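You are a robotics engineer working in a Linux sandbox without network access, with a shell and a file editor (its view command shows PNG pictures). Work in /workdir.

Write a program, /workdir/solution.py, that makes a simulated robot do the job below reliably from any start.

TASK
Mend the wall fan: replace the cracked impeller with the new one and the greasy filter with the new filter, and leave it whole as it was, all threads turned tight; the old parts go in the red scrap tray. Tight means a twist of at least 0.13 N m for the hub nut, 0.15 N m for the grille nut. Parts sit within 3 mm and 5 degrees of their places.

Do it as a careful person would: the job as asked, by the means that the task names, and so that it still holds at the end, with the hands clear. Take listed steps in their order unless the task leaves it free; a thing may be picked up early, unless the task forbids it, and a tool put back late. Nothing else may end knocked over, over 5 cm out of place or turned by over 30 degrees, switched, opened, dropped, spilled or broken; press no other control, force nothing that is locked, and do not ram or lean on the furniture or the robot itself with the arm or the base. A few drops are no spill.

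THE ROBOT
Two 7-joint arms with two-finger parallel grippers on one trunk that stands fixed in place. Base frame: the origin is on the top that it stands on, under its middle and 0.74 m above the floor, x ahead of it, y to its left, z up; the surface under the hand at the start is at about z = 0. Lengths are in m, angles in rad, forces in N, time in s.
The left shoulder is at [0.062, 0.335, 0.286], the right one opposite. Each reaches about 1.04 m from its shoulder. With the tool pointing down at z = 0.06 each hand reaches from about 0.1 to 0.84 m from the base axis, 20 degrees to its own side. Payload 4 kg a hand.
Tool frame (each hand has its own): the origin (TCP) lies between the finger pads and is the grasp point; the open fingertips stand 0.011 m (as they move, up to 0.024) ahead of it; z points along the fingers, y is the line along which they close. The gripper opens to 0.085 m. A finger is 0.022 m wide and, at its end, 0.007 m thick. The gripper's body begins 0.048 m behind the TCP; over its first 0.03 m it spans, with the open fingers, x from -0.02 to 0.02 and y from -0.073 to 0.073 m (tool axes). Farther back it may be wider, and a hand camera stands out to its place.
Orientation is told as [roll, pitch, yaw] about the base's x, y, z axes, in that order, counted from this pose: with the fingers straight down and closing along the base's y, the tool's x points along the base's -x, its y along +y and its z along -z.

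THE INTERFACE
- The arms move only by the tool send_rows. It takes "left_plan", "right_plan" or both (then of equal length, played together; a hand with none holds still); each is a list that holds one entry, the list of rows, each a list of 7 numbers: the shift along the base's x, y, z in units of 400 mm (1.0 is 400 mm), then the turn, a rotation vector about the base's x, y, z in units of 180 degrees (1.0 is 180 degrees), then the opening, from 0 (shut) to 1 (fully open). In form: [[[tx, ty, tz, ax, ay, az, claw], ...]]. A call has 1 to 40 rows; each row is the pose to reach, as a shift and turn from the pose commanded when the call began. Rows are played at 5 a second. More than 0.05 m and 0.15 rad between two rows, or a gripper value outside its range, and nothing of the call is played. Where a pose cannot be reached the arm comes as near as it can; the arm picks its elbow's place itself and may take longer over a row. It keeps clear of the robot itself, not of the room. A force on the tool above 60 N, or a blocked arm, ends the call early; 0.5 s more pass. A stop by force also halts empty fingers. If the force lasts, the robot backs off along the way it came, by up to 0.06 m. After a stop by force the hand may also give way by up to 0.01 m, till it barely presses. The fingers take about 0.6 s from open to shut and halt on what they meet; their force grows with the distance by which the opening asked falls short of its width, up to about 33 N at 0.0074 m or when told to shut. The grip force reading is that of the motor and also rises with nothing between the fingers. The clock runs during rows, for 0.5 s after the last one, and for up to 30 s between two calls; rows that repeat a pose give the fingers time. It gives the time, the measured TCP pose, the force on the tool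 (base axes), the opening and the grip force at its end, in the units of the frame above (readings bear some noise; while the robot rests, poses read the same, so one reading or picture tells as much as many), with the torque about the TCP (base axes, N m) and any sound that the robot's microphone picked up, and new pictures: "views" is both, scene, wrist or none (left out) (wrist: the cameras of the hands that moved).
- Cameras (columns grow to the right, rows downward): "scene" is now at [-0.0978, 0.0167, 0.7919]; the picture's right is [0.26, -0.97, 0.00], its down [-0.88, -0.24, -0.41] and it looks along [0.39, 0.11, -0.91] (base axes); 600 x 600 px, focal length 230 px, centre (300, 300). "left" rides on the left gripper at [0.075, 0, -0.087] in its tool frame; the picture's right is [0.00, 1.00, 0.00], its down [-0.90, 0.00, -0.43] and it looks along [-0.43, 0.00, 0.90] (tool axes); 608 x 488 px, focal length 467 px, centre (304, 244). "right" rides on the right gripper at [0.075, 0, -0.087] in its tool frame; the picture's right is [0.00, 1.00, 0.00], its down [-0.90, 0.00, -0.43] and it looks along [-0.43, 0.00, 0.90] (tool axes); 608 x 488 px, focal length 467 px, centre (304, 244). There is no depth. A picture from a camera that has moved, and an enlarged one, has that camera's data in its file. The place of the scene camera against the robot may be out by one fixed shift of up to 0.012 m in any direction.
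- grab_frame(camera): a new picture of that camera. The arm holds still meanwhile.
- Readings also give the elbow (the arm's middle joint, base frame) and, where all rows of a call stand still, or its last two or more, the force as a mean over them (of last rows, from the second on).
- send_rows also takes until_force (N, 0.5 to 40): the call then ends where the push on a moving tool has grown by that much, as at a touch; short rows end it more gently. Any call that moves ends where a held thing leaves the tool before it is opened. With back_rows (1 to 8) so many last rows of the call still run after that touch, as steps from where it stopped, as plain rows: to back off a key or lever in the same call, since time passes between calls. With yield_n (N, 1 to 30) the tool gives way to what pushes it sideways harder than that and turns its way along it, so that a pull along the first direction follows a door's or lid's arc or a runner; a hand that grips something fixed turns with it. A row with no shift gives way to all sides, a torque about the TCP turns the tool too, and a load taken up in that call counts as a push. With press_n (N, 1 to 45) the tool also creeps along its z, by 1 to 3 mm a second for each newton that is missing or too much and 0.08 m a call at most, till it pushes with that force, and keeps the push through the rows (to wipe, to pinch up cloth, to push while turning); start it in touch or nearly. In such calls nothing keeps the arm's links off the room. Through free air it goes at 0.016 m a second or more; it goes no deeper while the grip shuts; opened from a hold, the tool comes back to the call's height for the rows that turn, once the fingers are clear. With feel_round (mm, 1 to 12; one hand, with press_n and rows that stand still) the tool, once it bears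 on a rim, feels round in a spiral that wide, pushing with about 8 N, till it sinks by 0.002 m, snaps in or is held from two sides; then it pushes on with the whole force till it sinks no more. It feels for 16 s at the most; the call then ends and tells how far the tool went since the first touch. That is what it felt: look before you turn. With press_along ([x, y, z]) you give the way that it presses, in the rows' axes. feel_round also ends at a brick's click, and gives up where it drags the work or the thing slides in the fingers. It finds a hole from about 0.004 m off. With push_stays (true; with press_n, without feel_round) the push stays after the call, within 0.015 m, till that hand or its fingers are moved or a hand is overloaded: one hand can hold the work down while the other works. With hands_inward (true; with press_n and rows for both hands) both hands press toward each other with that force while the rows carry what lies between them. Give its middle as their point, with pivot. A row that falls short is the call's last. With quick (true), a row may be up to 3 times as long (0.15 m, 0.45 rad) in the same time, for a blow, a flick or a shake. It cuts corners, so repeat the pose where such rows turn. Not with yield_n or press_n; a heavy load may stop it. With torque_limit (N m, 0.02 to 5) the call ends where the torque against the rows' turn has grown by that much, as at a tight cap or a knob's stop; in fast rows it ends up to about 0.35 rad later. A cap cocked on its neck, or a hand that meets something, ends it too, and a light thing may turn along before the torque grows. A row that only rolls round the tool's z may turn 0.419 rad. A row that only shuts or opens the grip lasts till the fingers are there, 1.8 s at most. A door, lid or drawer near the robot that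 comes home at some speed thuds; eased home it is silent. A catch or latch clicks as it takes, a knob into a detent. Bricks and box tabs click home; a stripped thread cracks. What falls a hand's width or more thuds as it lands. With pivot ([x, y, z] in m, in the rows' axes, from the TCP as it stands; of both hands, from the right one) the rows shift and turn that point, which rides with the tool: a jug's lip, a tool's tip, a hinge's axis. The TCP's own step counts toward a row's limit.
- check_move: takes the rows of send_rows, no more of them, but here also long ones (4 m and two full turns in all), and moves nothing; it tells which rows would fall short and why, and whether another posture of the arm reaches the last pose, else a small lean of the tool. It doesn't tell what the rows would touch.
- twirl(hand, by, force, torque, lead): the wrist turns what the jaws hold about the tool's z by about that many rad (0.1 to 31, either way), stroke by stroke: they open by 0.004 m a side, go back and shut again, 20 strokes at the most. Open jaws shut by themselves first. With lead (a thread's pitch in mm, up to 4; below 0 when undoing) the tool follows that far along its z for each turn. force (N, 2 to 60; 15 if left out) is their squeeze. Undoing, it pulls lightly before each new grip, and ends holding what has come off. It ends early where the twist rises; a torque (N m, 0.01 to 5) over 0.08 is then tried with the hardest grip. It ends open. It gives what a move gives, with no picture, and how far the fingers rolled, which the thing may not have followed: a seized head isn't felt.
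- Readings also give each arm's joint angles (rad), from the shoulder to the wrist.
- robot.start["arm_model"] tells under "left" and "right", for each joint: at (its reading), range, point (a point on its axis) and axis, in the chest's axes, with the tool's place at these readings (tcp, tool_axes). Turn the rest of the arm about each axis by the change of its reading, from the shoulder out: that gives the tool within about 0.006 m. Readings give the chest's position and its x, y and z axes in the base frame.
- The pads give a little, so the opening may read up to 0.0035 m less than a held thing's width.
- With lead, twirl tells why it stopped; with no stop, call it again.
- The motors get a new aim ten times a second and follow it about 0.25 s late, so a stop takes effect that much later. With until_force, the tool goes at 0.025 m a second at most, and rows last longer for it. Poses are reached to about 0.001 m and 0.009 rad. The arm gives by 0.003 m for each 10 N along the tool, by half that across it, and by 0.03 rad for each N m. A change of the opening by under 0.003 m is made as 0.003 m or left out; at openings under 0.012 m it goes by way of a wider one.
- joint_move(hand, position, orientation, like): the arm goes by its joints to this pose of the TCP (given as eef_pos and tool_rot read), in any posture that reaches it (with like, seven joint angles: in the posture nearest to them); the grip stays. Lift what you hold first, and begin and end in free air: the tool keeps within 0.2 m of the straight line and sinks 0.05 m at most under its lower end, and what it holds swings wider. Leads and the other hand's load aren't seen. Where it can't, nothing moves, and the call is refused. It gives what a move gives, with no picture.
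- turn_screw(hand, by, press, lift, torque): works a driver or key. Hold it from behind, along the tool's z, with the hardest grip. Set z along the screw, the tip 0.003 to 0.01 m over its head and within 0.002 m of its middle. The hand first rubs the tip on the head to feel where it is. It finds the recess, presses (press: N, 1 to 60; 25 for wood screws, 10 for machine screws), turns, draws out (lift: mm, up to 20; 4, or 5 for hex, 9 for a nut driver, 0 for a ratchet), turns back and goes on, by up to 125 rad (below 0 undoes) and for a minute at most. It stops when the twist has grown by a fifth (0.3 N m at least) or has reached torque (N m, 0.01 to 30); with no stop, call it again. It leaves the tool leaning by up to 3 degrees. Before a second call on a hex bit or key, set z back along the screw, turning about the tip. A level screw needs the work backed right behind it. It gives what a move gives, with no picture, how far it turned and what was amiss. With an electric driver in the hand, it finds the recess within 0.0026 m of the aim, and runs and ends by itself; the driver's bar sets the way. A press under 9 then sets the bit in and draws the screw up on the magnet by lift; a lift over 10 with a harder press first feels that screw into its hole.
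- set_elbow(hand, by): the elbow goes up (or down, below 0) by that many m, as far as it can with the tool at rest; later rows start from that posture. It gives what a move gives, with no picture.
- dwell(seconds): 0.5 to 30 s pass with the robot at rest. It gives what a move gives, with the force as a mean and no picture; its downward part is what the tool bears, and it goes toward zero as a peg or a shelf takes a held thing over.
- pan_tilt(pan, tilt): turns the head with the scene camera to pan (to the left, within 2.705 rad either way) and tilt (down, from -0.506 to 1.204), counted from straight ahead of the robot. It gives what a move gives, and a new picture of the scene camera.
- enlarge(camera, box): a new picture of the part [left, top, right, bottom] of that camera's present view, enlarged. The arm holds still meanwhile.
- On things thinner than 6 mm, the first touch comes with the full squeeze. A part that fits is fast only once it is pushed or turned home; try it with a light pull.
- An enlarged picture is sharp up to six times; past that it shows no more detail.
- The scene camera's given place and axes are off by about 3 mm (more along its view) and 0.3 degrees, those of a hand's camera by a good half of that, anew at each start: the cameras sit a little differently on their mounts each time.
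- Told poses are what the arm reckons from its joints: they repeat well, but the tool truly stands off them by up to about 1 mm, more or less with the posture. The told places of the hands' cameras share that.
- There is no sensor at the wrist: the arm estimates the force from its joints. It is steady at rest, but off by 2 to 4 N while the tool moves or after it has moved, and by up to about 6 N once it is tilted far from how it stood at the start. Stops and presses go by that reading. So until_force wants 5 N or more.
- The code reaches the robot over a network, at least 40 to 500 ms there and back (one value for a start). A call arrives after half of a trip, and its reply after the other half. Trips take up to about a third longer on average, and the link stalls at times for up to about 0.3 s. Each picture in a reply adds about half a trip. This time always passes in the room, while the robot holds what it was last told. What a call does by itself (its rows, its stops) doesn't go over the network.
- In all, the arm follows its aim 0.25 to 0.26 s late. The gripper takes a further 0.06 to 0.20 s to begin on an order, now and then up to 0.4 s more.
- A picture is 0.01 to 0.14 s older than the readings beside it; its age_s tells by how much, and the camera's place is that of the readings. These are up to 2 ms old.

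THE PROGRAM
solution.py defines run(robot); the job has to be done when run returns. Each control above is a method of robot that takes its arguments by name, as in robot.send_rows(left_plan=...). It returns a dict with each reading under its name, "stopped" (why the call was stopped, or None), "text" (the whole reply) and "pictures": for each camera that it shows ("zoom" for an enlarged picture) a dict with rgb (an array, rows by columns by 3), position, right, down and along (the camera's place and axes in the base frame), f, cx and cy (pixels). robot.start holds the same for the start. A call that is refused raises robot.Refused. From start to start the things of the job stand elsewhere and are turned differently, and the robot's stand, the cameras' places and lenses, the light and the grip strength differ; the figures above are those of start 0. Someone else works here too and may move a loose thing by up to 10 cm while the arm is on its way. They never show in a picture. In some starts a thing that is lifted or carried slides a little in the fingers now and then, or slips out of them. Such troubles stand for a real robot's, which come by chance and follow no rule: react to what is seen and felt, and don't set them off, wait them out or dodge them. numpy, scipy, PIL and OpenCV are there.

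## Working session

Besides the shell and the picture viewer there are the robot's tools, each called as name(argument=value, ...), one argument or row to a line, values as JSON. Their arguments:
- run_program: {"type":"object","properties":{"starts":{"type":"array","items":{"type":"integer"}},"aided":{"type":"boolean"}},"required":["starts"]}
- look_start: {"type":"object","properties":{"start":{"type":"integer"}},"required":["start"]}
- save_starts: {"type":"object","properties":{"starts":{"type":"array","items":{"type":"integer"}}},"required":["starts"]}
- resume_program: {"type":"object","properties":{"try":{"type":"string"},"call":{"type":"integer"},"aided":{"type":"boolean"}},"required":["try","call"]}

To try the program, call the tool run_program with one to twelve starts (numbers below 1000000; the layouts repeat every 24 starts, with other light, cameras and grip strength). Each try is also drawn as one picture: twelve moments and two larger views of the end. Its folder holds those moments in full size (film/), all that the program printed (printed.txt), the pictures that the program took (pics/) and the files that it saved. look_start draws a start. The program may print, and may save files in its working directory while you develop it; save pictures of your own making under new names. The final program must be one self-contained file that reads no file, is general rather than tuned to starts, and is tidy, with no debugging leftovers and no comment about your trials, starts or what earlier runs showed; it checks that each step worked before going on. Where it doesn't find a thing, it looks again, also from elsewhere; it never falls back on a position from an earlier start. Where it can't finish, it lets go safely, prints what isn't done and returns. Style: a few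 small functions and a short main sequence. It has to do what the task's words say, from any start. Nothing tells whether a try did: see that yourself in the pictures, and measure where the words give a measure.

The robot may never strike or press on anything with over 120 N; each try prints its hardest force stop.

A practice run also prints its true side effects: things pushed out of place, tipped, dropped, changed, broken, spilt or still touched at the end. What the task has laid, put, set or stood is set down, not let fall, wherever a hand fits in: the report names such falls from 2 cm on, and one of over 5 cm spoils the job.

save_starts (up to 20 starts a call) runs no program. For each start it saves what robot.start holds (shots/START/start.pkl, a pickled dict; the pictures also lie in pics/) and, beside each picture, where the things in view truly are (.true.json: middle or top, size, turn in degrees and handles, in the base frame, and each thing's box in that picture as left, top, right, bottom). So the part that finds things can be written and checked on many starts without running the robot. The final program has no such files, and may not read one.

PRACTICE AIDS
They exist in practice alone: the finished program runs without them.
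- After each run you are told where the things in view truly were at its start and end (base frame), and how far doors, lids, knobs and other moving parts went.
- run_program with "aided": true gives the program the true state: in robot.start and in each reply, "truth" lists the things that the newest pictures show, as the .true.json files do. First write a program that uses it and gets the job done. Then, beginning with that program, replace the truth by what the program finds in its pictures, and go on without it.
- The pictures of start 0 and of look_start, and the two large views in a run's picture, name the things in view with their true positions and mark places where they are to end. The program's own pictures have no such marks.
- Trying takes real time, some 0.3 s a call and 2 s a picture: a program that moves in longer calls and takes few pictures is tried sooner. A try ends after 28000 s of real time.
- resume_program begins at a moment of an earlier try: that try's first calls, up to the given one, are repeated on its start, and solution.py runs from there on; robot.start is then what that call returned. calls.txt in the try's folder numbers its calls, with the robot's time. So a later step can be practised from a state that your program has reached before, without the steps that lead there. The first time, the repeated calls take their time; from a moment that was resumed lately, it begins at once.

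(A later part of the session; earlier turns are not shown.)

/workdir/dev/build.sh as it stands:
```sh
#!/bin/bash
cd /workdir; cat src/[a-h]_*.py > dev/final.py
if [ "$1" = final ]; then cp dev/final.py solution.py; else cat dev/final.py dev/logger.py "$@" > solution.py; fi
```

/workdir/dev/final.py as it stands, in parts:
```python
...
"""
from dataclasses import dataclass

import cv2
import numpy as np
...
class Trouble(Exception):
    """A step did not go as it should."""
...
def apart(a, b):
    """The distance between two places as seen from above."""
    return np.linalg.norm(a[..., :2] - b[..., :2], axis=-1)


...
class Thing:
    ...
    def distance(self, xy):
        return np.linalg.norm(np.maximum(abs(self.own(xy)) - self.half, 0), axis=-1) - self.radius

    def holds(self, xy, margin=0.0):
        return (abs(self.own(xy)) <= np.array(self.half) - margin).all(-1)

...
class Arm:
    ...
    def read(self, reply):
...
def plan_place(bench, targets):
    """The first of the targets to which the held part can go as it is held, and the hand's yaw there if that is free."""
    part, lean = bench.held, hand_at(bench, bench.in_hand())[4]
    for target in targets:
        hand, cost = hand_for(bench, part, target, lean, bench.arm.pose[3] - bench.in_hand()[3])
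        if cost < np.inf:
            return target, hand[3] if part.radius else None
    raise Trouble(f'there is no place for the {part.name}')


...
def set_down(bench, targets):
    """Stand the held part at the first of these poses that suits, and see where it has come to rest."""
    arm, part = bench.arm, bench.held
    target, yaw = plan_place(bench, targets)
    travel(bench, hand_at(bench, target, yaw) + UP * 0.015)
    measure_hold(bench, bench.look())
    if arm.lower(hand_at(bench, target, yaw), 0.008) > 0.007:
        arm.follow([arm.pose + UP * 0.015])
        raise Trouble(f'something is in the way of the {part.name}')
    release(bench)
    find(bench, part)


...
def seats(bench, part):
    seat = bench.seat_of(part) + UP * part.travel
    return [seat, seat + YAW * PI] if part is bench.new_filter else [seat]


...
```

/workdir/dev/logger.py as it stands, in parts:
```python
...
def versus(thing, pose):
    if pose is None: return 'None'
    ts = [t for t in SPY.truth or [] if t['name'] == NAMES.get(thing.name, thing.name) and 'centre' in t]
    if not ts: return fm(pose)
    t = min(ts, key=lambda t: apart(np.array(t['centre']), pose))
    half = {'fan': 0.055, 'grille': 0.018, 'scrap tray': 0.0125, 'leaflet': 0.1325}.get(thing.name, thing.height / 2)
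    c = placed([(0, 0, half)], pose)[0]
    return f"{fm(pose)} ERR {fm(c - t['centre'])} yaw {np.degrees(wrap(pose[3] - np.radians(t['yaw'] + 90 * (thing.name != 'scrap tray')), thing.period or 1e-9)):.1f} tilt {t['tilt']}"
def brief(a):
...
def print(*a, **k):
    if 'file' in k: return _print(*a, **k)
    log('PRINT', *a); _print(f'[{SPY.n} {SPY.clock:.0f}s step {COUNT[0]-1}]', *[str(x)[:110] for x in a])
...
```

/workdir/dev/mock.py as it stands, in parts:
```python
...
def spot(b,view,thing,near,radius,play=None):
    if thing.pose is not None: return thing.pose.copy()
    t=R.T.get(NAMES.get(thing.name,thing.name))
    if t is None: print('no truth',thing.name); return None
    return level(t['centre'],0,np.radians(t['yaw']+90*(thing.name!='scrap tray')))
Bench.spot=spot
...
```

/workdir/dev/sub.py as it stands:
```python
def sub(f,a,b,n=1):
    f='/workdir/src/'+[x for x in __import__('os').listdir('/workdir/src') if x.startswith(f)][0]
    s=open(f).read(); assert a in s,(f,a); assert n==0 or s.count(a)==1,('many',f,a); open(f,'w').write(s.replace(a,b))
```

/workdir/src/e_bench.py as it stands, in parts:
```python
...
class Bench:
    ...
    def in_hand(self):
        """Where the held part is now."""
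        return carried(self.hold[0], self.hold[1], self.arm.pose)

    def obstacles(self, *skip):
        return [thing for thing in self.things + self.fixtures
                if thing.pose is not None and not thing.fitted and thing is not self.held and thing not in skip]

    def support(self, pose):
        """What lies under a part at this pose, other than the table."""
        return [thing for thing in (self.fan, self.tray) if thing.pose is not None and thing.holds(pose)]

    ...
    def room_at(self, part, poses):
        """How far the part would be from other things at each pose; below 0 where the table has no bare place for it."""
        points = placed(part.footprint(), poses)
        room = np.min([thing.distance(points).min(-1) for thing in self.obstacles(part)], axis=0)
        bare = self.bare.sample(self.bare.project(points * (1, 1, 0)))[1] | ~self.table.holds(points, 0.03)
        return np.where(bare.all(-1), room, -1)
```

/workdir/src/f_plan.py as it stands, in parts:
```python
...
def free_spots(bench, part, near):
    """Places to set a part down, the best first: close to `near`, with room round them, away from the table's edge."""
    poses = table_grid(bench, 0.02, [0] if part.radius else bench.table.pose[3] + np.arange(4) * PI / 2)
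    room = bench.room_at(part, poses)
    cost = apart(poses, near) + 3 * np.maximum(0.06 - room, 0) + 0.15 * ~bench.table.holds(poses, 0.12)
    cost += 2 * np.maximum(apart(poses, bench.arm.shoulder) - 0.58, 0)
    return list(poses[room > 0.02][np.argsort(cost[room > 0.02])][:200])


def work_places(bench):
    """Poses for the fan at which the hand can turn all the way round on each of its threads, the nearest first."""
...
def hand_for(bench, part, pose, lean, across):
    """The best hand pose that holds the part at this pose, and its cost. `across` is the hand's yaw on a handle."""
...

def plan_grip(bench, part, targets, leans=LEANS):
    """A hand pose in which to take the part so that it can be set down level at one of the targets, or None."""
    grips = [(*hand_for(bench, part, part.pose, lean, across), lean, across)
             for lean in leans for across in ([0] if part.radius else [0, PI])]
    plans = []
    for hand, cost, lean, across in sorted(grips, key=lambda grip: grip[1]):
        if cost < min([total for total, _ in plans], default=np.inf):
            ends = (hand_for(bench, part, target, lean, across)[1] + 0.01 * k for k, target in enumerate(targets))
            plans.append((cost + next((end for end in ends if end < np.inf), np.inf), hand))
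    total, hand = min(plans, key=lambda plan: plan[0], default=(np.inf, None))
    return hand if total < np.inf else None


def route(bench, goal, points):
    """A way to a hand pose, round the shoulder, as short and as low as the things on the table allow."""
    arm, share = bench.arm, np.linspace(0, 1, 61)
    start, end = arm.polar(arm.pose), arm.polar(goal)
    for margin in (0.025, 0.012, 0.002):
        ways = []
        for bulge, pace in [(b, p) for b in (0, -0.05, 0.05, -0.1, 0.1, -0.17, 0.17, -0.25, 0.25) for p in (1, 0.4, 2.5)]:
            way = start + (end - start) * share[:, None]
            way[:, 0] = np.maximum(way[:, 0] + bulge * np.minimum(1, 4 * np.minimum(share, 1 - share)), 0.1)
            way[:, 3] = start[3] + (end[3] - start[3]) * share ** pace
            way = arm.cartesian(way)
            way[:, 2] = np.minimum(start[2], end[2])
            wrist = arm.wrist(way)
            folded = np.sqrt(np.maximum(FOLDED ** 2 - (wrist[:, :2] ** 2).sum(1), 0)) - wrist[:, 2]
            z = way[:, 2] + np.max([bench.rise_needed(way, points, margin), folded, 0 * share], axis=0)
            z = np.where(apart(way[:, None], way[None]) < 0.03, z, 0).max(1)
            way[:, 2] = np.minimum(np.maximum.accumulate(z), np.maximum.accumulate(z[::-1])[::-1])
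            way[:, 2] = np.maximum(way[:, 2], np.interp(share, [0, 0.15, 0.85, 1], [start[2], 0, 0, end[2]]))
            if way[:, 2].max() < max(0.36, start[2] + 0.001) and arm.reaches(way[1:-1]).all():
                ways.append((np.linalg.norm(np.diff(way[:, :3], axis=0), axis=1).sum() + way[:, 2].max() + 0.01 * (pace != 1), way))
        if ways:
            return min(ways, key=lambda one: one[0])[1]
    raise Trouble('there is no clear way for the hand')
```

View /tmp/a.png

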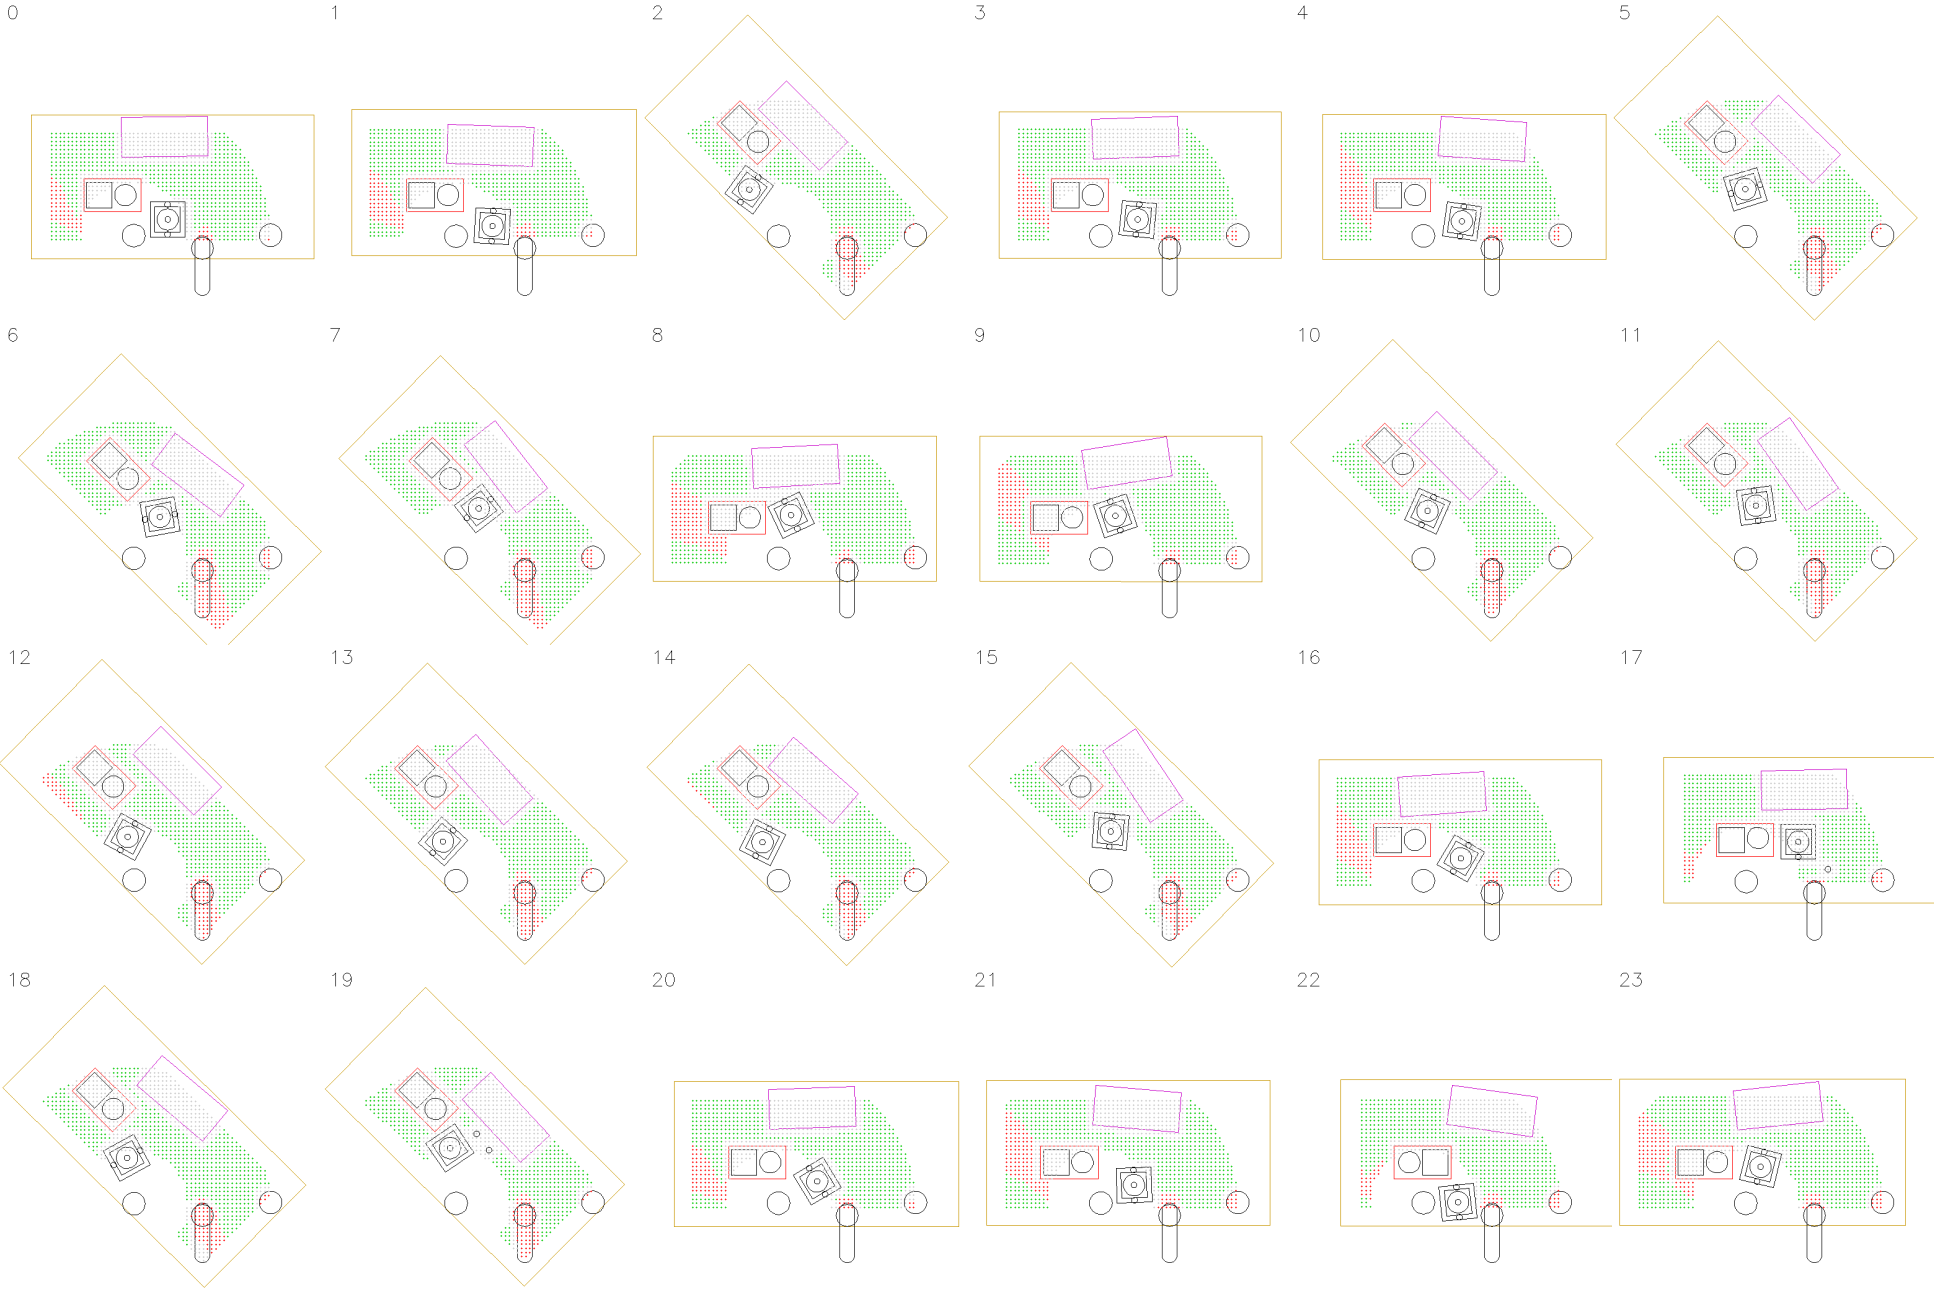

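```bash
cd /workdir; python3 dev/mock.py 19 -v 2>&1 | cut -c1-150 | head -24;  python3 dev/mock.py 17 -v 2>&1 | cut -c1-150 | sed -n '2,5p;14,18p'
```

```text
start 19    survey [] calls 4 t 8 cpu 0.1 [ 0.303  0.354  0.    -0.716  0.     0.   ]
   make_room [] calls 16 t 22 cpu 0.6 [ 0.329  0.365 -0.002 -0.977  0.     0.   ]
   calibrate [] calls 8 t 15 cpu 0.2 [ 0.329  0.365 -0.002 -0.977  0.     0.   ]
   take_off ['grille nut'] calls 41 t 104 cpu 0.2 [array([ 3.990e-01,  2.350e-01, -2.000e-03, -4.858e+00,  0.000e+00,
        0.000e+00])]
   take_off ['grille nut'] calls 42 t 101 cpu 0.2 [array([ 3.190e-01,  1.750e-01, -2.000e-03, -2.393e+00,  0.000e+00,
        0.000e+00])]
   take_off ['grille'] calls 18 t 30 cpu 0.4 [array([ 3.990e-01,  6.150e-01, -2.000e-03, -2.352e+00,  0.000e+00,
        0.000e+00])]
   scrap ['greasy filter'] calls 21 t 32 cpu 0.4 [array([ 0.611,  0.526,  0.002, -0.785,  0.   ,  0.   ])]
   take_off ['hub nut'] calls 38 t 100 cpu 0.2 [array([ 4.590e-01,  2.950e-01, -2.000e-03, -4.081e+00,  0.000e+00,
        0.000e+00])]
   scrap ['cracked impeller'] calls 21 t 32 cpu 0.4 [array([ 0.521,  0.436,  0.002, -0.552,  0.   ,  0.   ])]
   put_on ['new impeller'] calls 32 t 45 cpu 0.5 [array([ 0.329,  0.365,  0.028, -0.977,  0.   ,  0.   ])]
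   put_on ['hub nut'] calls 37 t 99 cpu 0.2 [array([ 0.329,  0.365,  0.052, -0.977,  0.   ,  0.   ])]
   put_on ['new filter'] calls 17 t 29 cpu 0.2 [array([ 0.329,  0.365,  0.072, -0.977,  0.   ,  0.   ])]
   put_on ['grille'] calls 19 t 27 cpu 0.2 [array([ 0.329,  0.365,  0.079, -0.977,  0.   ,  0.   ])]
Trouble: there is no way to grip the grille nut
Trouble: there is no way to grip the grille nut
Trouble: there is no way to grip the grille nut
Trouble: there is no way to grip the grille nut
Trouble: there is no way to grip the grille nut
Trouble: there is no way to grip the grille nut
   put_on ['grille nut'] calls 318 t 370 cpu 4.4 [array([ 3.990e-01,  2.350e-01, -2.000e-03, -4.858e+00,  0.000e+00,
   make_room [] calls 16 t 22 cpu 0.5 [ 0.251  0.079 -0.002  0.     0.     0.   ]
   calibrate [] calls 8 t 12 cpu 0.2 [ 0.251  0.079 -0.002  0.     0.     0.   ]
   take_off ['grille nut'] calls 41 t 100 cpu 0.1 [array([ 1.96e-01, -8.60e-02, -2.00e-03, -2.05e+00,  0.00e+00,  0.00e+00])]
   take_off ['grille nut'] calls 41 t 102 cpu 0.2 [array([ 1.160e-01, -6.600e-02, -2.000e-03, -2.592e+00,  0.000e+00,
   put_on ['new filter'] calls 17 t 27 cpu 0.2 [array([0.251, 0.079, 0.072, 0.   , 0.   , 0.   ])]
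   put_on ['grille'] calls 19 t 35 cpu 0.2 [array([0.251, 0.079, 0.079, 0.   , 0.   , 0.   ])]
   put_on ['grille nut'] calls 39 t 102 cpu 0.2 [array([0.177, 0.079, 0.099, 0.   , 0.   , 0.   ])]
Trouble: there is no clear way for the hand
Trouble: there is no clear way for the hand
```

```bash
cd /workdir; cat > /tmp/dbg.py <<'E'
import sys; sys.argv=['x','19']
exec(open('/workdir/dev/mock.py').read())
p=B.nuts[0]; print(p.pose, hand_for(B,p,p.pose,0,0), hand_for(B,p,seats(B,p)[0],0,0), seats(B,p), B.support(seats(B,p)[0]) and 1)
E
python3 /tmp/dbg.py | tail -4
```

```text
  0.00000000e+00  0.00000000e+00] (array([ 3.99300000e-01,  2.35400000e-01,  4.50000000e-03, -5.68605144e+00,
        0.00000000e+00,  0.00000000e+00]), np.float64(inf)) (array([ 0.28791973,  0.42674878,  0.1116    , -2.7698674 ,  0.        ,
        0.        ]), np.float64(0.0016814692820414036)) [array([ 0.28791973,  0.42674878,  0.1051    , -0.97738438,  0.        ,
        0.        ])] 1
```

```bash
cd /workdir; python3 - <<'E'
import sys; sys.path.insert(0,'dev')
from sub import sub
sub('f',"""    room = bench.room_at(part, poses)
    cost = apart(poses, near) + 3 * np.maximum(0.06 - room, 0) + 0.15 * ~bench.table.holds(poses, 0.12)
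    cost += 2 * np.maximum(apart(poses, bench.arm.shoulder) - 0.58, 0)
""","""    room = bench.room_at(part, poses)
    elbow_room = np.min([thing.distance(poses) for thing in bench.obstacles(part) if thing.height > 0.09], axis=0)
    cost = apart(poses, near) + 3 * np.maximum(0.06 - room, 0) + 3 * np.maximum(0.13 - elbow_room, 0)
    cost += 2 * np.maximum(apart(poses, bench.arm.shoulder) - 0.58, 0) + 0.15 * ~bench.table.holds(poses, 0.12)
    if part.pitch and bench.grille.fitted:
        cost += sum(apart(poses, spot) < 0.17 for spot in free_spots(bench, bench.grille, near)[:1])
""")
sub('f',"""def plan_grip(bench""","""def best_target(bench, part, targets, lean, across):
    \"\"\"Of the targets, in their order of merit, the one that suits this grip best: its cost, itself and the hand's pose.\"\"\"
    best = np.inf, None, None
    for k, target in enumerate(targets):
        if 0.01 * k < best[0]:
            hand, cost = hand_for(bench, part, target, lean, across)
            best = min(best, (cost + 0.01 * k, target, hand), key=lambda one: one[0])
    return best


def plan_grip(bench""")
sub('f',"""            ends = (hand_for(bench, part, target, lean, across)[1] + 0.01 * k for k, target in enumerate(targets))
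            plans.append((cost + next((end for end in ends if end < np.inf), np.inf), hand))
""","""            plans.append((cost + best_target(bench, part, targets, lean, across)[0], hand))
""")
sub('g',"""    for target in targets:
        hand, cost = hand_for(bench, part, target, lean, bench.arm.pose[3] - bench.in_hand()[3])
        if cost < np.inf:
            return target, hand[3] if part.radius else None
    raise Trouble(f'there is no place for the {part.name}')
""","""    _, target, hand = best_target(bench, part, targets, lean, bench.arm.pose[3] - bench.in_hand()[3])
    if target is None:
        raise Trouble(f'there is no place for the {part.name}')
    return target, hand[3] if part.radius else None
""")
sub('g',"The first of the targets to which","The target to which")
sub('g',"at the first of these poses that suits","at one of these poses")
sub('f',"""[(b, p) for b in (0, -0.05, 0.05, -0.1, 0.1, -0.17, 0.17, -0.25, 0.25) for p in (1, 0.4, 2.5)]:""","""product((0, -0.05, 0.05, -0.1, 0.1, -0.17, 0.17, -0.25, 0.25), ((0, 1), (0, 0.3), (0.35, 0.65), (0.7, 1))):""")
sub('f',"start[3] + (end[3] - start[3]) * share ** pace","np.interp(share, pace, (start[3], end[3]))")
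sub('f',"0.01 * (pace != 1)","0.01 * (pace != (0, 1))")
sub('a',"from dataclasses import dataclass\n","from dataclasses import dataclass\nfrom itertools import product\n")
E
dev/build.sh; python3 dev/mock.py $(seq 0 23) 2>&1 | cut -c1-100 | uniq -c | grep -v "mended" | grep -v calls | head
```

```text
(no output)
```

```bash
cd /workdir; echo "LAST=2" > /tmp/last.py; dev/build.sh /tmp/last.py
```

```text
(no output)
```

run_program(
  starts=[0,5,22,7],
  aided=true,
)

```text
start 0: the program ran to its end; ended at 61 s after 28 calls; force stops 0; side effects: none; picture: runs/018_start0/film.png
truly, at the start (base frame, m): fan housing middle [0.141, 0.17, 0.055], turned -90.0 degrees; new impeller middle [0.252, -0.064, 0.012], turned -11.0 degrees; new filter middle [0.376, -0.226, 0.011], turned 70.0 degrees; fan grille middle [0.141, 0.17, 0.097], turned -90.0 degrees; grille nut middle [0.141, 0.244, 0.107], turned -90.0 degrees; grille nut middle [0.14, 0.096, 0.107], turned -90.0 degrees; greasy filter middle [0.141, 0.17, 0.083], turned -90.0 degrees; red scrap tray top [0.26, 0.44, 0.004], turned -90.0 degrees; red scrap tray middle [0.26, 0.44, 0.013], turned -90.0 degrees; leaflet middle [0.545, 0.185, 0.133], turned -89.0 degrees
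truly, at the end (base frame, m): fan housing middle [0.258, 0.109, 0.055], turned -90.0 degrees; new impeller middle [0.252, -0.064, 0.012], turned -11.0 degrees; new filter middle [0.376, -0.226, 0.011], turned 70.0 degrees; fan grille middle [0.258, 0.109, 0.097], turned -90.0 degrees; grille nut middle [0.258, 0.183, 0.107], turned -90.0 degrees; grille nut middle [0.257, 0.035, 0.107], turned -90.0 degrees; greasy filter middle [0.258, 0.109, 0.083], turned -90.0 degrees; red scrap tray top [0.26, 0.44, 0.004], turned -90.0 degrees; leaflet middle [0.545, 0.185, 0.133], turned -89.0 degrees; red scrap tray middle [0.26, 0.44, 0.013], turned -90.0 degrees
[28 61s step 16] The fan is mended.

start 5: the program ran to its end; ended at 53 s after 28 calls; force stops 0; side effects: none; picture: runs/018_start5/film.png
truly, at the start (base frame, m): fan housing middle [0.289, 0.338, 0.055], turned -163.0 degrees; new impeller middle [0.099, 0.145, 0.012], turned -150.0 degrees; new filter middle [0.198, -0.076, 0.011], turned -2.0 degrees; fan grille middle [0.289, 0.338, 0.097], turned -163.0 degrees; grille nut middle [0.36, 0.359, 0.107], turned -163.0 degrees; grille nut middle [0.218, 0.316, 0.107], turned -163.0 degrees; greasy filter middle [0.289, 0.338, 0.083], turned -163.0 degrees; red scrap tray top [0.566, 0.481, 0.004], turned -135.0 degrees; leaflet middle [0.534, 0.092, 0.133], turned -134.0 degrees; red scrap tray middle [0.566, 0.481, 0.013], turned -135.0 degrees
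truly, at the end (base frame, m): fan housing middle [0.329, 0.321, 0.055], turned -118.0 degrees; new impeller middle [0.099, 0.145, 0.012], turned -150.0 degrees; new filter middle [0.198, -0.076, 0.011], turned -2.0 degrees; fan grille middle [0.329, 0.321, 0.097], turned -118.0 degrees; grille nut middle [0.364, 0.386, 0.107], turned -118.0 degrees; grille nut middle [0.294, 0.255, 0.107], turned -118.0 degrees; greasy filter middle [0.329, 0.321, 0.083], turned -118.0 degrees; red scrap tray top [0.566, 0.481, 0.004], turned -135.0 degrees; leaflet middle [0.534, 0.092, 0.133], turned -134.0 degrees; red scrap tray middle [0.566, 0.481, 0.013], turned -135.0 degrees
[28 53s step 16] The fan is mended.

start 22: the program ran to its end; ended at 74 s after 34 calls; force stops 0; side effects: none; picture: runs/018_start22/film.png
truly, at the start (base frame, m): fan housing middle [0.065, 0.166, 0.055], turned -84.0 degrees; new impeller middle [0.184, -0.033, 0.012], turned -148.0 degrees; new filter middle [0.191, -0.226, 0.011], turned -171.0 degrees; fan grille middle [0.065, 0.166, 0.097], turned -84.0 degrees; grille nut middle [0.058, 0.24, 0.107], turned -84.0 degrees; grille nut middle [0.072, 0.093, 0.107], turned -84.0 degrees; greasy filter middle [0.065, 0.166, 0.083], turned -84.0 degrees; red scrap tray top [0.26, 0.34, 0.004], turned -90.0 degrees; leaflet middle [0.511, -0.001, 0.133], turned -98.0 degrees; red scrap tray middle [0.26, 0.34, 0.013], turned -90.0 degrees
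truly, at the end (base frame, m): fan housing middle [0.467, 0.38, 0.055], turned -85.0 degrees; new impeller middle [0.184, -0.033, 0.012], turned -148.0 degrees; new filter middle [0.191, -0.226, 0.011], turned -171.0 degrees; fan grille middle [0.467, 0.38, 0.097], turned -85.0 degrees; grille nut middle [0.461, 0.453, 0.107], turned -85.0 degrees; grille nut middle [0.474, 0.306, 0.107], turned -85.0 degrees; greasy filter middle [0.467, 0.38, 0.083], turned -85.0 degrees; red scrap tray top [0.26, 0.34, 0.004], turned -90.0 degrees; red scrap tray middle [0.26, 0.34, 0.013], turned -90.0 degrees; leaflet middle [0.511, -0.001, 0.133], turned -98.0 degrees
[5 18s step 1] Trouble: the arm fell short of a pose
[8 25s step 1] Trouble: the arm fell short of a pose
[34 74s step 16] The fan is mended.

start 7: the program ran to its end; ended at 51 s after 29 calls; force stops 0; side effects: none; picture: runs/018_start7/film.png
truly, at the start (base frame, m): fan housing middle [0.304, 0.225, 0.055], turned -142.0 degrees; new impeller middle [0.081, 0.121, 0.012], turned 62.0 degrees; new filter middle [0.101, -0.13, 0.011], turned 150.0 degrees; fan grille middle [0.304, 0.225, 0.097], turned -142.0 degrees; grille nut middle [0.363, 0.271, 0.107], turned -142.0 degrees; grille nut middle [0.246, 0.18, 0.107], turned -142.0 degrees; greasy filter middle [0.304, 0.225, 0.083], turned -142.0 degrees; red scrap tray top [0.495, 0.41, 0.004], turned -135.0 degrees; leaflet middle [0.508, 0.092, 0.133], turned -142.0 degrees; red scrap tray middle [0.495, 0.41, 0.013], turned -135.0 degrees
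truly, at the end (base frame, m): fan housing middle [0.303, 0.218, 0.055], turned -142.0 degrees; new impeller middle [0.081, 0.121, 0.012], turned 62.0 degrees; new filter middle [0.101, -0.13, 0.011], turned 150.0 degrees; fan grille middle [0.303, 0.218, 0.097], turned -142.0 degrees; grille nut middle [0.362, 0.264, 0.107], turned -142.0 degrees; grille nut middle [0.245, 0.172, 0.107], turned -142.0 degrees; greasy filter middle [0.304, 0.218, 0.083], turned -142.0 degrees; red scrap tray top [0.495, 0.41, 0.004], turned -135.0 degrees; leaflet middle [0.508, 0.092, 0.133], turned -142.0 degrees; red scrap tray middle [0.495, 0.41, 0.013], turned -135.0 degrees
[29 51s step 16] The fan is mended.
```

```bash
cd /workdir; cut -c1-230 runs/018_start22/log.txt
```

```text
[   0    0.0] ===== 0 survey
[   1    3.2] . send_ right=13 (373.4 36.8 788.8 | -0.368 -0.625 1.035) f [0.5, -0.5, 0.2] tz 0.1 w 0.0853 el [ 0.04 -0.36  0.7 ] 
[   1    3.2] > stand_aside 
[   2    4.1]   . send_ left_=1 (430.4 456.3 380.8 | 0.000 -0.002 0.000) f [0.0, 0.0, -0.1] tz 0.0 w 0.0853 el [0.16 0.29 0.69] 
[   2    4.1]   > travel  (-104.3 620.0 330.0 | -1.042 0.000 0.000)
[   3    7.9]     . send_ left_=15 (-105.5 619.3 349.5 | -1.039 0.000 0.002) f [-0.1, 1.0, 1.1] tz 0.01 w 0.0853 el [-0.29  0.41  0.51] 
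[   4    7.9] < spot leaflet z0.000 r0.650 [0.92, 0.4, 0.38, 0.4] (511.7 -7.2 -0.2 | -0.142 0.000 0.000) 1.0s
[   4    7.9] < spot fan z0.000 r0.650 [0.97, 0.65, 0.57, 0.54] (67.1 164.5 -4.4 | -1.482 0.000 0.000) ERR (2.1 -1.5 -4.4) yaw 89.1 tilt 0 1.1s
[   4    7.9] < spot scrap tray z0.000 r0.650 [1.0, 0.36, 0.61, 0.54] (264.6 337.1 -7.6 | 1.562 0.000 0.000) 0.8s
[   4    7.9] < spot new filter z0.000 r0.650 [0.97, 0.66, 0.62, 0.45] (186.6 -226.8 4.8 | 0.145 0.000 0.000) ERR (-4.4 -0.8 4.3) yaw 89.3 tilt 0 1.5s
[   4    7.9] < spot new impeller z0.000 r0.650 [0.99, 0.28, 0.22, 0.21] (183.0 -35.5 -1.0 | 0.122 0.000 0.000) ERR (-1.0 -2.5 -1.0) yaw 13.6 tilt 0 0.3s
[   4    7.9] ===== 1 make_room
[   4    7.9] > pick  fan 
[   4    7.9]   > approach  fan 
[   4    7.9]     > travel  (67.1 164.5 192.2 | -4.624 -0.160 0.000) 0.062
[   5   18.1]       . send_ left_=31 (78.9 453.9 212.2 | -1.709 -0.028 0.000) f [-0.7, 1.0, 0.0] tz 0.22 w 0.0623 el [-0.12  0.26  0.66] left hand out of reach, approached as far as the arm can: row 9 (row 9: the arm would meet th
[   5   18.1]       ! travel Trouble('the arm fell short of a pose')
[   5   18.1]     ! approach Trouble('the arm fell short of a pose')
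[   5   18.1]   ! pick Trouble('the arm fell short of a pose')
[   5   18.1] PRINT Trouble: the arm fell short of a pose
[   5   18.1] > let_go 
[   6   19.5]   . send_ left_=1 (79.2 454.0 213.2 | -1.709 -0.030 0.002) f [-0.7, 1.3, -0.2] tz 0.15 w 0.0745 el [-0.12  0.26  0.66] 
[   7   20.4]   . send_ left_=1 (78.9 453.9 233.4 | -1.709 -0.028 0.004) f [-1.4, 0.6, 0.0] tz 0.07 w 0.0745 el [-0.13  0.25  0.65] 
[   7   20.4] > pick  fan 
[   7   20.4]   > approach  fan 
[   7   20.4]     > travel  (67.1 164.5 192.2 | -4.624 -0.160 0.000) 0.062
[   8   25.4]       . send_ left_=23 (161.1 310.0 211.4 | 2.921 -0.101 -0.002) f [-0.6, 0.5, 0.1] tz 0.28 w 0.0623 el [-0.08  0.32  0.68] left hand out of reach, approached as far as the arm can: row 14 (row 14: the arm would meet
[   8   25.4]       ! travel Trouble('the arm fell short of a pose')
[   8   25.4]     ! approach Trouble('the arm fell short of a pose')
[   8   25.4]   ! pick Trouble('the arm fell short of a pose')
[   8   25.4] PRINT Trouble: the arm fell short of a pose
[   8   25.4] > let_go 
[   9   26.5]   . send_ left_=1 (161.1 310.1 211.4 | 2.923 -0.101 -0.002) f [-0.5, 0.5, 0.1] tz 0.28 w 0.0745 el [-0.08  0.32  0.68] 
[  10   27.3]   . send_ left_=1 (161.1 310.0 231.3 | 2.923 -0.100 -0.002) f [-0.7, 1.3, -0.7] tz -0.06 w 0.0745 el [-0.09  0.32  0.68] 
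[  10   27.3] > pick  fan 
[  10   27.3]   > approach  fan 
[  10   27.3]     > travel  (67.1 164.5 192.2 | -4.624 -0.160 0.000) 0.062
[  11   31.5]       . send_ left_=11 (67.5 161.2 212.2 | 1.665 -0.166 0.000) f [-0.3, 0.1, 0.4] tz 0.18 w 0.0623 el [0.04 0.36 0.71] 
[  11   31.5]     > find  fan
[  12   31.5]       < spot fan z0.000 r0.120 [0.94, 0.55, 0.54, 0.32] (64.8 167.4 -2.3 | -1.474 0.000 0.000) ERR (-0.2 1.4 -2.3) yaw 89.6 tilt 0 0.4s
[  13   33.5]     . send_ left_=1 (65.6 163.7 212.3 | 1.663 -0.159 -0.002) f [0.0, 0.3, 0.2] tz 0.17 w 0.0425 el [0.04 0.37 0.7 ] 
[  14   34.4]     . send_ left_=1 (64.3 164.5 212.1 | 1.672 -0.159 -0.002) f [0.1, 0.3, 0.5] tz 0.26 w 0.0425 el [0.04 0.37 0.7 ] 
[  15   38.6]     . send_ left_=18 until=7 (65.6 164.2 124.2 | 1.663 -0.159 0.003) f [-0.9, 1.0, 0.6] tz 0.3 w 0.0425 el [0.1  0.27 0.7 ] 
[  15   38.6]     < lower goal (64.8 167.4 104.3 | -4.615 -0.160 0.000) height 0.2 0.0s
[  16   38.6]     < spot fan z-0.002 r0.005 [0.89] (64.9 167.6 -1.9 | -1.474 0.000 0.000) ERR (-0.1 1.6 -1.9) yaw 89.6 tilt 0 0.2s
[  16   38.6]   > take_hold  fan
[  17   40.8]     . send_ left_=1 (65.6 164.0 124.6 | 1.665 -0.158 0.002) f [-1.9, 0.4, 3.0] tz 0.06 w 0.018 el [0.1  0.27 0.7 ] 
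[  18   40.8]     < measure_hold fan [0.88, 0.7] (64.9 167.1 -2.1 | -1.474 -0.002 -0.002) ERR (-0.1 1.2 -2.1) yaw -89.4 tilt 0 off (-16.8 0.2 -105.6) 0.0s
[  18   40.8]   > lift 
[  19   43.1]     . send_ left_=3 until=20 (64.5 163.8 136.8 | 1.663 -0.157 0.004) f [-0.4, 0.7, -10.8] tz 0.03 w 0.018 el [0.1  0.29 0.7 ] 
[  19   43.1] > set_down  
[  19   43.1]   > travel  (467.5 379.9 121.9 | -4.626 -0.160 0.000)
[  20   48.1]     . send_ left_=20 (468.0 376.8 154.0 | 1.667 -0.161 0.000) f [-1.1, 1.1, -12.1] tz 0.15 w 0.018 el [0.24 0.36 0.67] 
[  21   48.1]   < measure_hold fan [0.72, 0.57] (467.6 380.1 27.8 | -1.474 0.001 0.001) ERR (0.5 1.1 -2.2) yaw -89.4 tilt 0 off (-17.0 0.1 -105.1) 0.0s
[  22   50.0]   . send_ left_=1 (468.6 377.5 155.4 | 1.650 -0.159 0.002) f [-0.3, 1.5, -12.0] tz 0.11 w 0.018 el [0.24 0.36 0.67] 
[  23   53.1]   . send_ left_=13 until=7 (467.6 377.5 125.2 | 1.656 -0.161 0.002) f [-2.2, 0.9, -10.7] tz 0.15 w 0.018 el [0.26 0.36 0.66] stopped in row 12 (left hand): the force on the tool changed by as much as was asked; the c
[  23   53.1]   < lower goal (467.6 380.1 106.5 | -4.625 -0.160 0.001) height -1.0 0.0s
[  23   53.1]   > release 
[  24   54.3]     . send_ left_=1 (468.3 376.5 125.3 | 1.656 -0.162 0.002) f [-1.6, 0.6, 0.4] tz 0.08 w 0.0313 el [0.26 0.36 0.66] 
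[  25   56.1]     . send_ left_=5 (467.9 376.3 215.5 | 1.656 -0.161 0.002) f [-0.4, -0.1, 0.3] tz 0.2 w 0.0313 el [0.2  0.36 0.68] 
[  25   56.1]   > find  fan
[  26   56.1]     < spot fan z0.000 r0.120 [0.93, 0.42, 0.52, 0.39] (467.1 381.0 -2.1 | -1.482 0.000 0.000) ERR (0.1 1.0 -2.1) yaw -89.9 tilt 0 0.3s
[  26   56.1] ===== 2 calibrate
[  26   56.1] > hover  (467.1 381.0 -2.1 | -1.482 0.000 0.000) 0.21 -1.1
[  26   56.1]   > travel  (456.1 397.7 210.0 | -0.987 0.000 0.000) 0.07
[  27   63.2]     . send_ left_=29 (456.4 398.3 229.5 | -0.982 -0.003 -0.002) f [-1.2, 2.2, -0.4] tz 0.0 w 0.0706 el [0.19 0.3  0.68] 
[  28   63.2] < spot fan z-0.002 r0.030 [0.93] (467.6 379.4 -2.6 | -1.482 0.005 -0.002) ERR (0.7 -0.8 -2.6) yaw -89.9 tilt 0 0.2s
[  28   63.2] > hover  (467.1 381.0 -2.1 | -1.482 0.000 0.000) 0.16 -2.5
[  28   63.2]   > travel  (481.6 394.7 160.0 | -2.387 0.000 0.000) 0.07
[  29   66.7]     . send_ left_=12 (481.6 395.1 180.4 | -2.388 0.000 -0.003) f [-0.3, 1.2, -1.0] tz 0.31 w 0.0706 el [0.23 0.34 0.67] 
[  30   66.7] < spot fan z-0.002 r0.030 [0.94] (466.8 379.2 -1.9 | -1.484 0.005 -0.003) ERR (-0.0 -1.1 -1.9) yaw 90.0 tilt 0 0.2s
[  30   66.7] > hover  (467.1 381.0 -2.1 | -1.482 0.000 0.000) 0.21 -3.9
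[  30   66.7]   > travel  (483.1 368.9 210.0 | -3.787 0.000 0.000) 0.07
[  31   70.3]     . send_ left_=12 (482.4 368.2 229.4 | 2.494 0.001 0.000) f [-0.9, -0.4, -0.5] tz 0.29 w 0.0706 el [0.2  0.37 0.68] 
[  32   70.3] < spot fan z-0.002 r0.030 [0.97] (466.3 379.6 -1.9 | -1.481 -0.005 -0.002) ERR (-0.6 -0.1 -1.9) yaw -89.9 tilt 0 0.2s
[  32   70.3] > hover  (467.1 381.0 -2.1 | -1.482 0.000 0.000) 0.17 -5.3
[  32   70.3]   > travel  (457.9 363.2 170.0 | -5.187 0.000 0.000) 0.07
[  33   73.8]     . send_ left_=12 (458.4 363.3 190.6 | 1.096 0.002 0.001) f [-0.1, 1.0, 0.3] tz 0.28 w 0.0706 el [0.2  0.4  0.68] 
[  34   73.8] < spot fan z-0.002 r0.030 [0.87] (467.6 380.3 -2.3 | -1.483 -0.002 -0.001) ERR (0.6 0.4 -2.3) yaw -90.0 tilt 0 0.2s
[  34   73.8] < find_mount (-0.6 0.2 -2.4 | -0.000 0.002 0.001) (467.3 379.6 0.0 | -1.483 0.000 0.000) ERR (0.3 -0.4 0.0) yaw -90.0 tilt 0 0.0s
[  34   73.8] PRINT The fan is mended.
```

```bash
cd /workdir; for s in 0 5 7; do grep -E "^\[.*\] +<" runs/018_start$s/log.txt | tail -n +6| cut -c1-200; echo; done
```

```text
[   6   22.5]       < spot fan z0.000 r0.120 [0.98, 0.56, 0.56, 0.5] (141.2 171.5 -2.1 | 1.565 0.000 0.000) ERR (0.2 1.5 -2.1) yaw 89.7 tilt 0 0.4s
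[   9   30.0]     < lower goal (141.2 171.5 104.5 | -4.718 -0.160 0.000) height 0.7 0.0s
[  10   30.0]     < spot fan z-0.002 r0.005 [0.83] (140.4 171.4 -1.8 | 1.567 0.000 0.000) ERR (-0.6 1.4 -1.8) yaw 89.8 tilt 0 0.2s
[  12   31.9]     < measure_hold fan [0.81, 0.64] (140.6 171.1 -1.9 | 1.567 0.003 -0.002) ERR (-0.5 1.3 -1.9) yaw 89.8 tilt 0 off (-17.3 0.2 -105.7) 0.0s
[  15   36.2]   < measure_hold fan [0.78, 0.78] (257.2 110.0 14.4 | 1.567 0.002 -0.001) ERR (0.1 1.2 -1.6) yaw 89.8 tilt 0 off (-17.4 0.0 -105.9) 0.0s
[  17   40.1]   < lower goal (257.2 110.4 107.3 | -4.717 -0.162 0.001) height -1.4 0.0s
[  20   43.7]     < spot fan z0.000 r0.120 [0.98, 0.27, 0.37, 0.52] (257.1 110.3 -2.2 | 1.568 0.000 0.000) ERR (-0.9 1.3 -2.2) yaw 89.8 tilt 0 0.4s
[  22   49.7] < spot fan z-0.002 r0.030 [0.96] (258.0 107.4 -1.4 | 1.565 0.002 0.001) ERR (0.0 -1.5 -1.4) yaw 89.7 tilt 0 0.2s
[  24   53.5] < spot fan z-0.002 r0.030 [0.93] (257.0 108.5 -1.7 | 1.568 0.001 0.000) ERR (-1.0 -0.4 -1.7) yaw 89.8 tilt 0 0.2s
[  26   57.2] < spot fan z-0.002 r0.030 [0.98] (257.4 109.9 -2.2 | 1.568 0.001 -0.000) ERR (-0.7 0.9 -2.2) yaw 89.9 tilt 0 0.2s
[  28   61.0] < spot fan z-0.002 r0.030 [0.88] (258.7 109.9 -1.8 | 1.568 -0.000 -0.002) ERR (0.6 0.9 -1.8) yaw 89.8 tilt 0 0.2s
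[  28   61.0] < find_mount (-0.6 0.6 -2.0 | 0.002 0.000 0.000) (257.8 108.9 0.0 | 1.567 0.000 0.000) ERR (-0.2 -0.1 0.0) yaw 89.8 tilt 0 0.0s

[   6   19.7]       < spot fan z0.000 r0.120 [0.95, 0.56, 0.54, 0.53] (288.3 339.5 -3.3 | 0.289 0.000 0.000) ERR (-0.7 1.5 -3.3) yaw 89.6 tilt 0 0.4s
[   9   27.7]     < lower goal (288.3 339.5 101.7 | -2.852 0.000 0.000) height -0.1 0.0s
[  10   27.7]     < spot fan z-0.003 r0.005 [0.86] (288.1 340.0 -3.1 | 0.290 0.000 0.000) ERR (-0.9 2.0 -3.1) yaw 89.6 tilt 0 0.2s
[  12   29.3]     < measure_hold fan [0.87, 0.86] (287.7 340.6 -2.7 | 0.291 -0.000 -0.005) ERR (-1.4 1.8 -2.7) yaw 89.7 tilt 0 off (0.8 -2.0 -106.4) 0.0s
[  15   32.9]   < measure_hold fan [0.86, 0.86] (328.9 320.0 14.5 | 1.066 -0.004 0.000) ERR (-1.2 0.8 -2.5) yaw -89.9 tilt 0 off (0.4 -1.8 -106.3) 0.0s
[  17   36.5]   < lower goal (329.5 319.5 106.3 | -2.058 -0.002 0.000) height -2.1 0.0s
[  20   39.4]     < spot fan z0.000 r0.120 [0.93, 0.47, 0.46, 0.37] (327.7 320.9 -3.3 | 1.075 0.000 0.000) ERR (-1.3 -0.1 -3.3) yaw 89.6 tilt 0 0.4s
[  22   42.4] < spot fan z-0.003 r0.030 [0.88] (329.1 320.1 -3.0 | 1.076 -0.007 -0.005) ERR (-0.3 -1.1 -3.0) yaw 89.6 tilt 0 0.2s
[  24   45.8] < spot fan z-0.003 r0.030 [0.97] (328.3 321.8 -3.1 | 1.075 -0.000 -0.004) ERR (-0.9 0.9 -3.1) yaw 89.6 tilt 0 0.2s
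[  26   49.4] < spot fan z-0.003 r0.030 [0.95] (330.0 322.6 -3.1 | 1.076 0.005 -0.000) ERR (1.1 1.9 -3.1) yaw 89.7 tilt 0 0.2s
[  28   52.9] < spot fan z-0.003 r0.030 [0.91] (331.2 321.5 -3.1 | 1.076 0.001 0.000) ERR (2.3 0.5 -3.1) yaw 89.6 tilt 0 0.2s
[  28   52.9] < find_mount (1.0 0.4 -3.3 | -0.001 0.002 0.000) (329.6 321.4 0.0 | 1.075 0.000 0.000) ERR (0.6 0.4 0.0) yaw 89.6 tilt 0 0.0s

[   5   14.9] < spot scrap tray z0.000 r0.650 [0.85, 0.38, 0.55, 0.3] (500.0 416.4 -16.4 | 0.781 0.000 0.000) 0.8s
[   7   20.7]       < spot fan z0.000 r0.120 [0.95, 0.56, 0.59, 0.26] (302.5 222.2 -1.4 | 0.666 0.000 0.000) ERR (-1.5 -2.8 -1.4) yaw -89.8 tilt 0 0.4s
[  10   27.3]     < lower goal (302.5 222.2 103.6 | -2.476 0.000 0.000) height -0.5 0.0s
[  11   27.3]     < spot fan z-0.001 r0.005 [0.83] (302.5 222.4 -1.4 | 0.667 0.000 0.000) ERR (-1.5 -2.6 -1.4) yaw -89.8 tilt 0 0.2s
[  13   29.3]     < measure_hold fan [0.84, 0.84] (302.4 222.2 -1.4 | 0.667 -0.001 -0.001) ERR (-1.7 -3.8 -1.4) yaw -89.8 tilt 0 off (-0.3 1.3 -104.6) 0.0s
[  16   31.6]   < measure_hold fan [0.85, 0.85] (302.0 216.3 15.9 | 0.665 -0.006 -0.002) ERR (-2.4 -3.8 -1.1) yaw -89.9 tilt 0 off (-0.3 1.1 -104.6) 0.0s
[  18   34.9]   < lower goal (300.7 216.4 104.6 | -2.477 -0.006 -0.000) height -0.6 0.0s
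[  21   37.7]     < spot fan z0.000 r0.120 [0.9, 0.29, 0.49, 0.11] (301.5 214.6 -1.7 | 0.665 0.000 0.000) ERR (-1.5 -3.4 -1.7) yaw -89.9 tilt 0 0.4s
[  23   40.5] < spot fan z-0.002 r0.030 [0.87] (304.4 214.0 -1.5 | 0.666 -0.003 -0.003) ERR (1.2 -3.9 -1.5) yaw -89.9 tilt 0 0.2s
[  25   44.1] < spot fan z-0.002 r0.030 [0.94] (300.9 216.0 -1.5 | 0.665 -0.002 -0.001) ERR (-2.2 -2.1 -1.5) yaw -89.9 tilt 0 0.2s
[  27   47.5] < spot fan z-0.002 r0.030 [0.95] (301.6 219.4 -1.2 | 0.666 0.002 -0.001) ERR (-1.4 1.5 -1.2) yaw -89.8 tilt 0 0.2s
[  29   50.9] < spot fan z-0.002 r0.030 [0.91] (305.8 219.4 -1.5 | 0.666 -0.000 -0.003) ERR (2.7 1.5 -1.5) yaw -89.9 tilt 0 0.2s
[  29   50.9] < find_mount (-1.0 -1.9 -2.7 | 0.000 0.001 0.001) (303.4 217.2 0.0 | 0.665 0.000 0.000) ERR (0.4 -0.8 0.0) yaw -89.9 tilt 0 0.0s
```

```bash
cd /workdir; grep -o "left hand out.*" runs/018_start22/log.txt; grep -h -o "stopped in row.*" runs/018_start*/log.txt | head -2; sed -i "s/l\[:150\]/l[:260]/; s/90 \* (thing.name != 'scrap tray')/90 * (thing.name == 'leaflet')/" dev/logger.py; sed -i "s/90\*(thing.name!='scrap tray')/90*(thing.name=='leaflet')/" dev/mock.py; cat dev/reach.py | head -40
```

```text
left hand out of reach, approached as far as the arm can: row 9 (row 9: the arm would meet the robot's body; short by 0.021 m and 0.087 rad)
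left hand out of reach, approached as far as the arm can: row 14 (row 14: the arm would meet the robot's body; short by 0.012 m and 0.105 rad)
stopped in row 9 (left hand): the force on the tool changed by as much as was asked; the commanded pose now lies on the row's line, as far along as th
stopped in row 12 (left hand): the force on the tool changed by as much as was asked; the commanded pose now lies on the row's line, as far along as t
import json,pickle,numpy as np
SL=np.array([0.06,0.33]);SR=np.array([0.06,-0.33])
for s in range(24):
    t=json.load(open(f'shots/{s}/pics/000_scene.true.json'))['things']
    out=[]
    for x in t:
        if 'centre' in x and x['name'] not in('greasy filter','fan grille','leaflet'):
            c=np.array(x['centre'][:2])
            out.append(f"{x['name'].split()[-1][:4]} L{np.linalg.norm(c-SL):.3f} R{np.linalg.norm(c-SR):.3f}")
    print(s,' | '.join(out))
d=pickle.load(open('shots/0/start.pkl','rb'))
for k in('left','right'):
    m=d['arm_model'][k]; P=np.array(m['point']); print(np.linalg.norm(np.diff(P,axis=0),axis=1), np.linalg.norm(P[3]-P[1]),np.linalg.norm(P[5]-P[3]),np.linalg.norm(P[5]-np.array(m['tcp'])))
```

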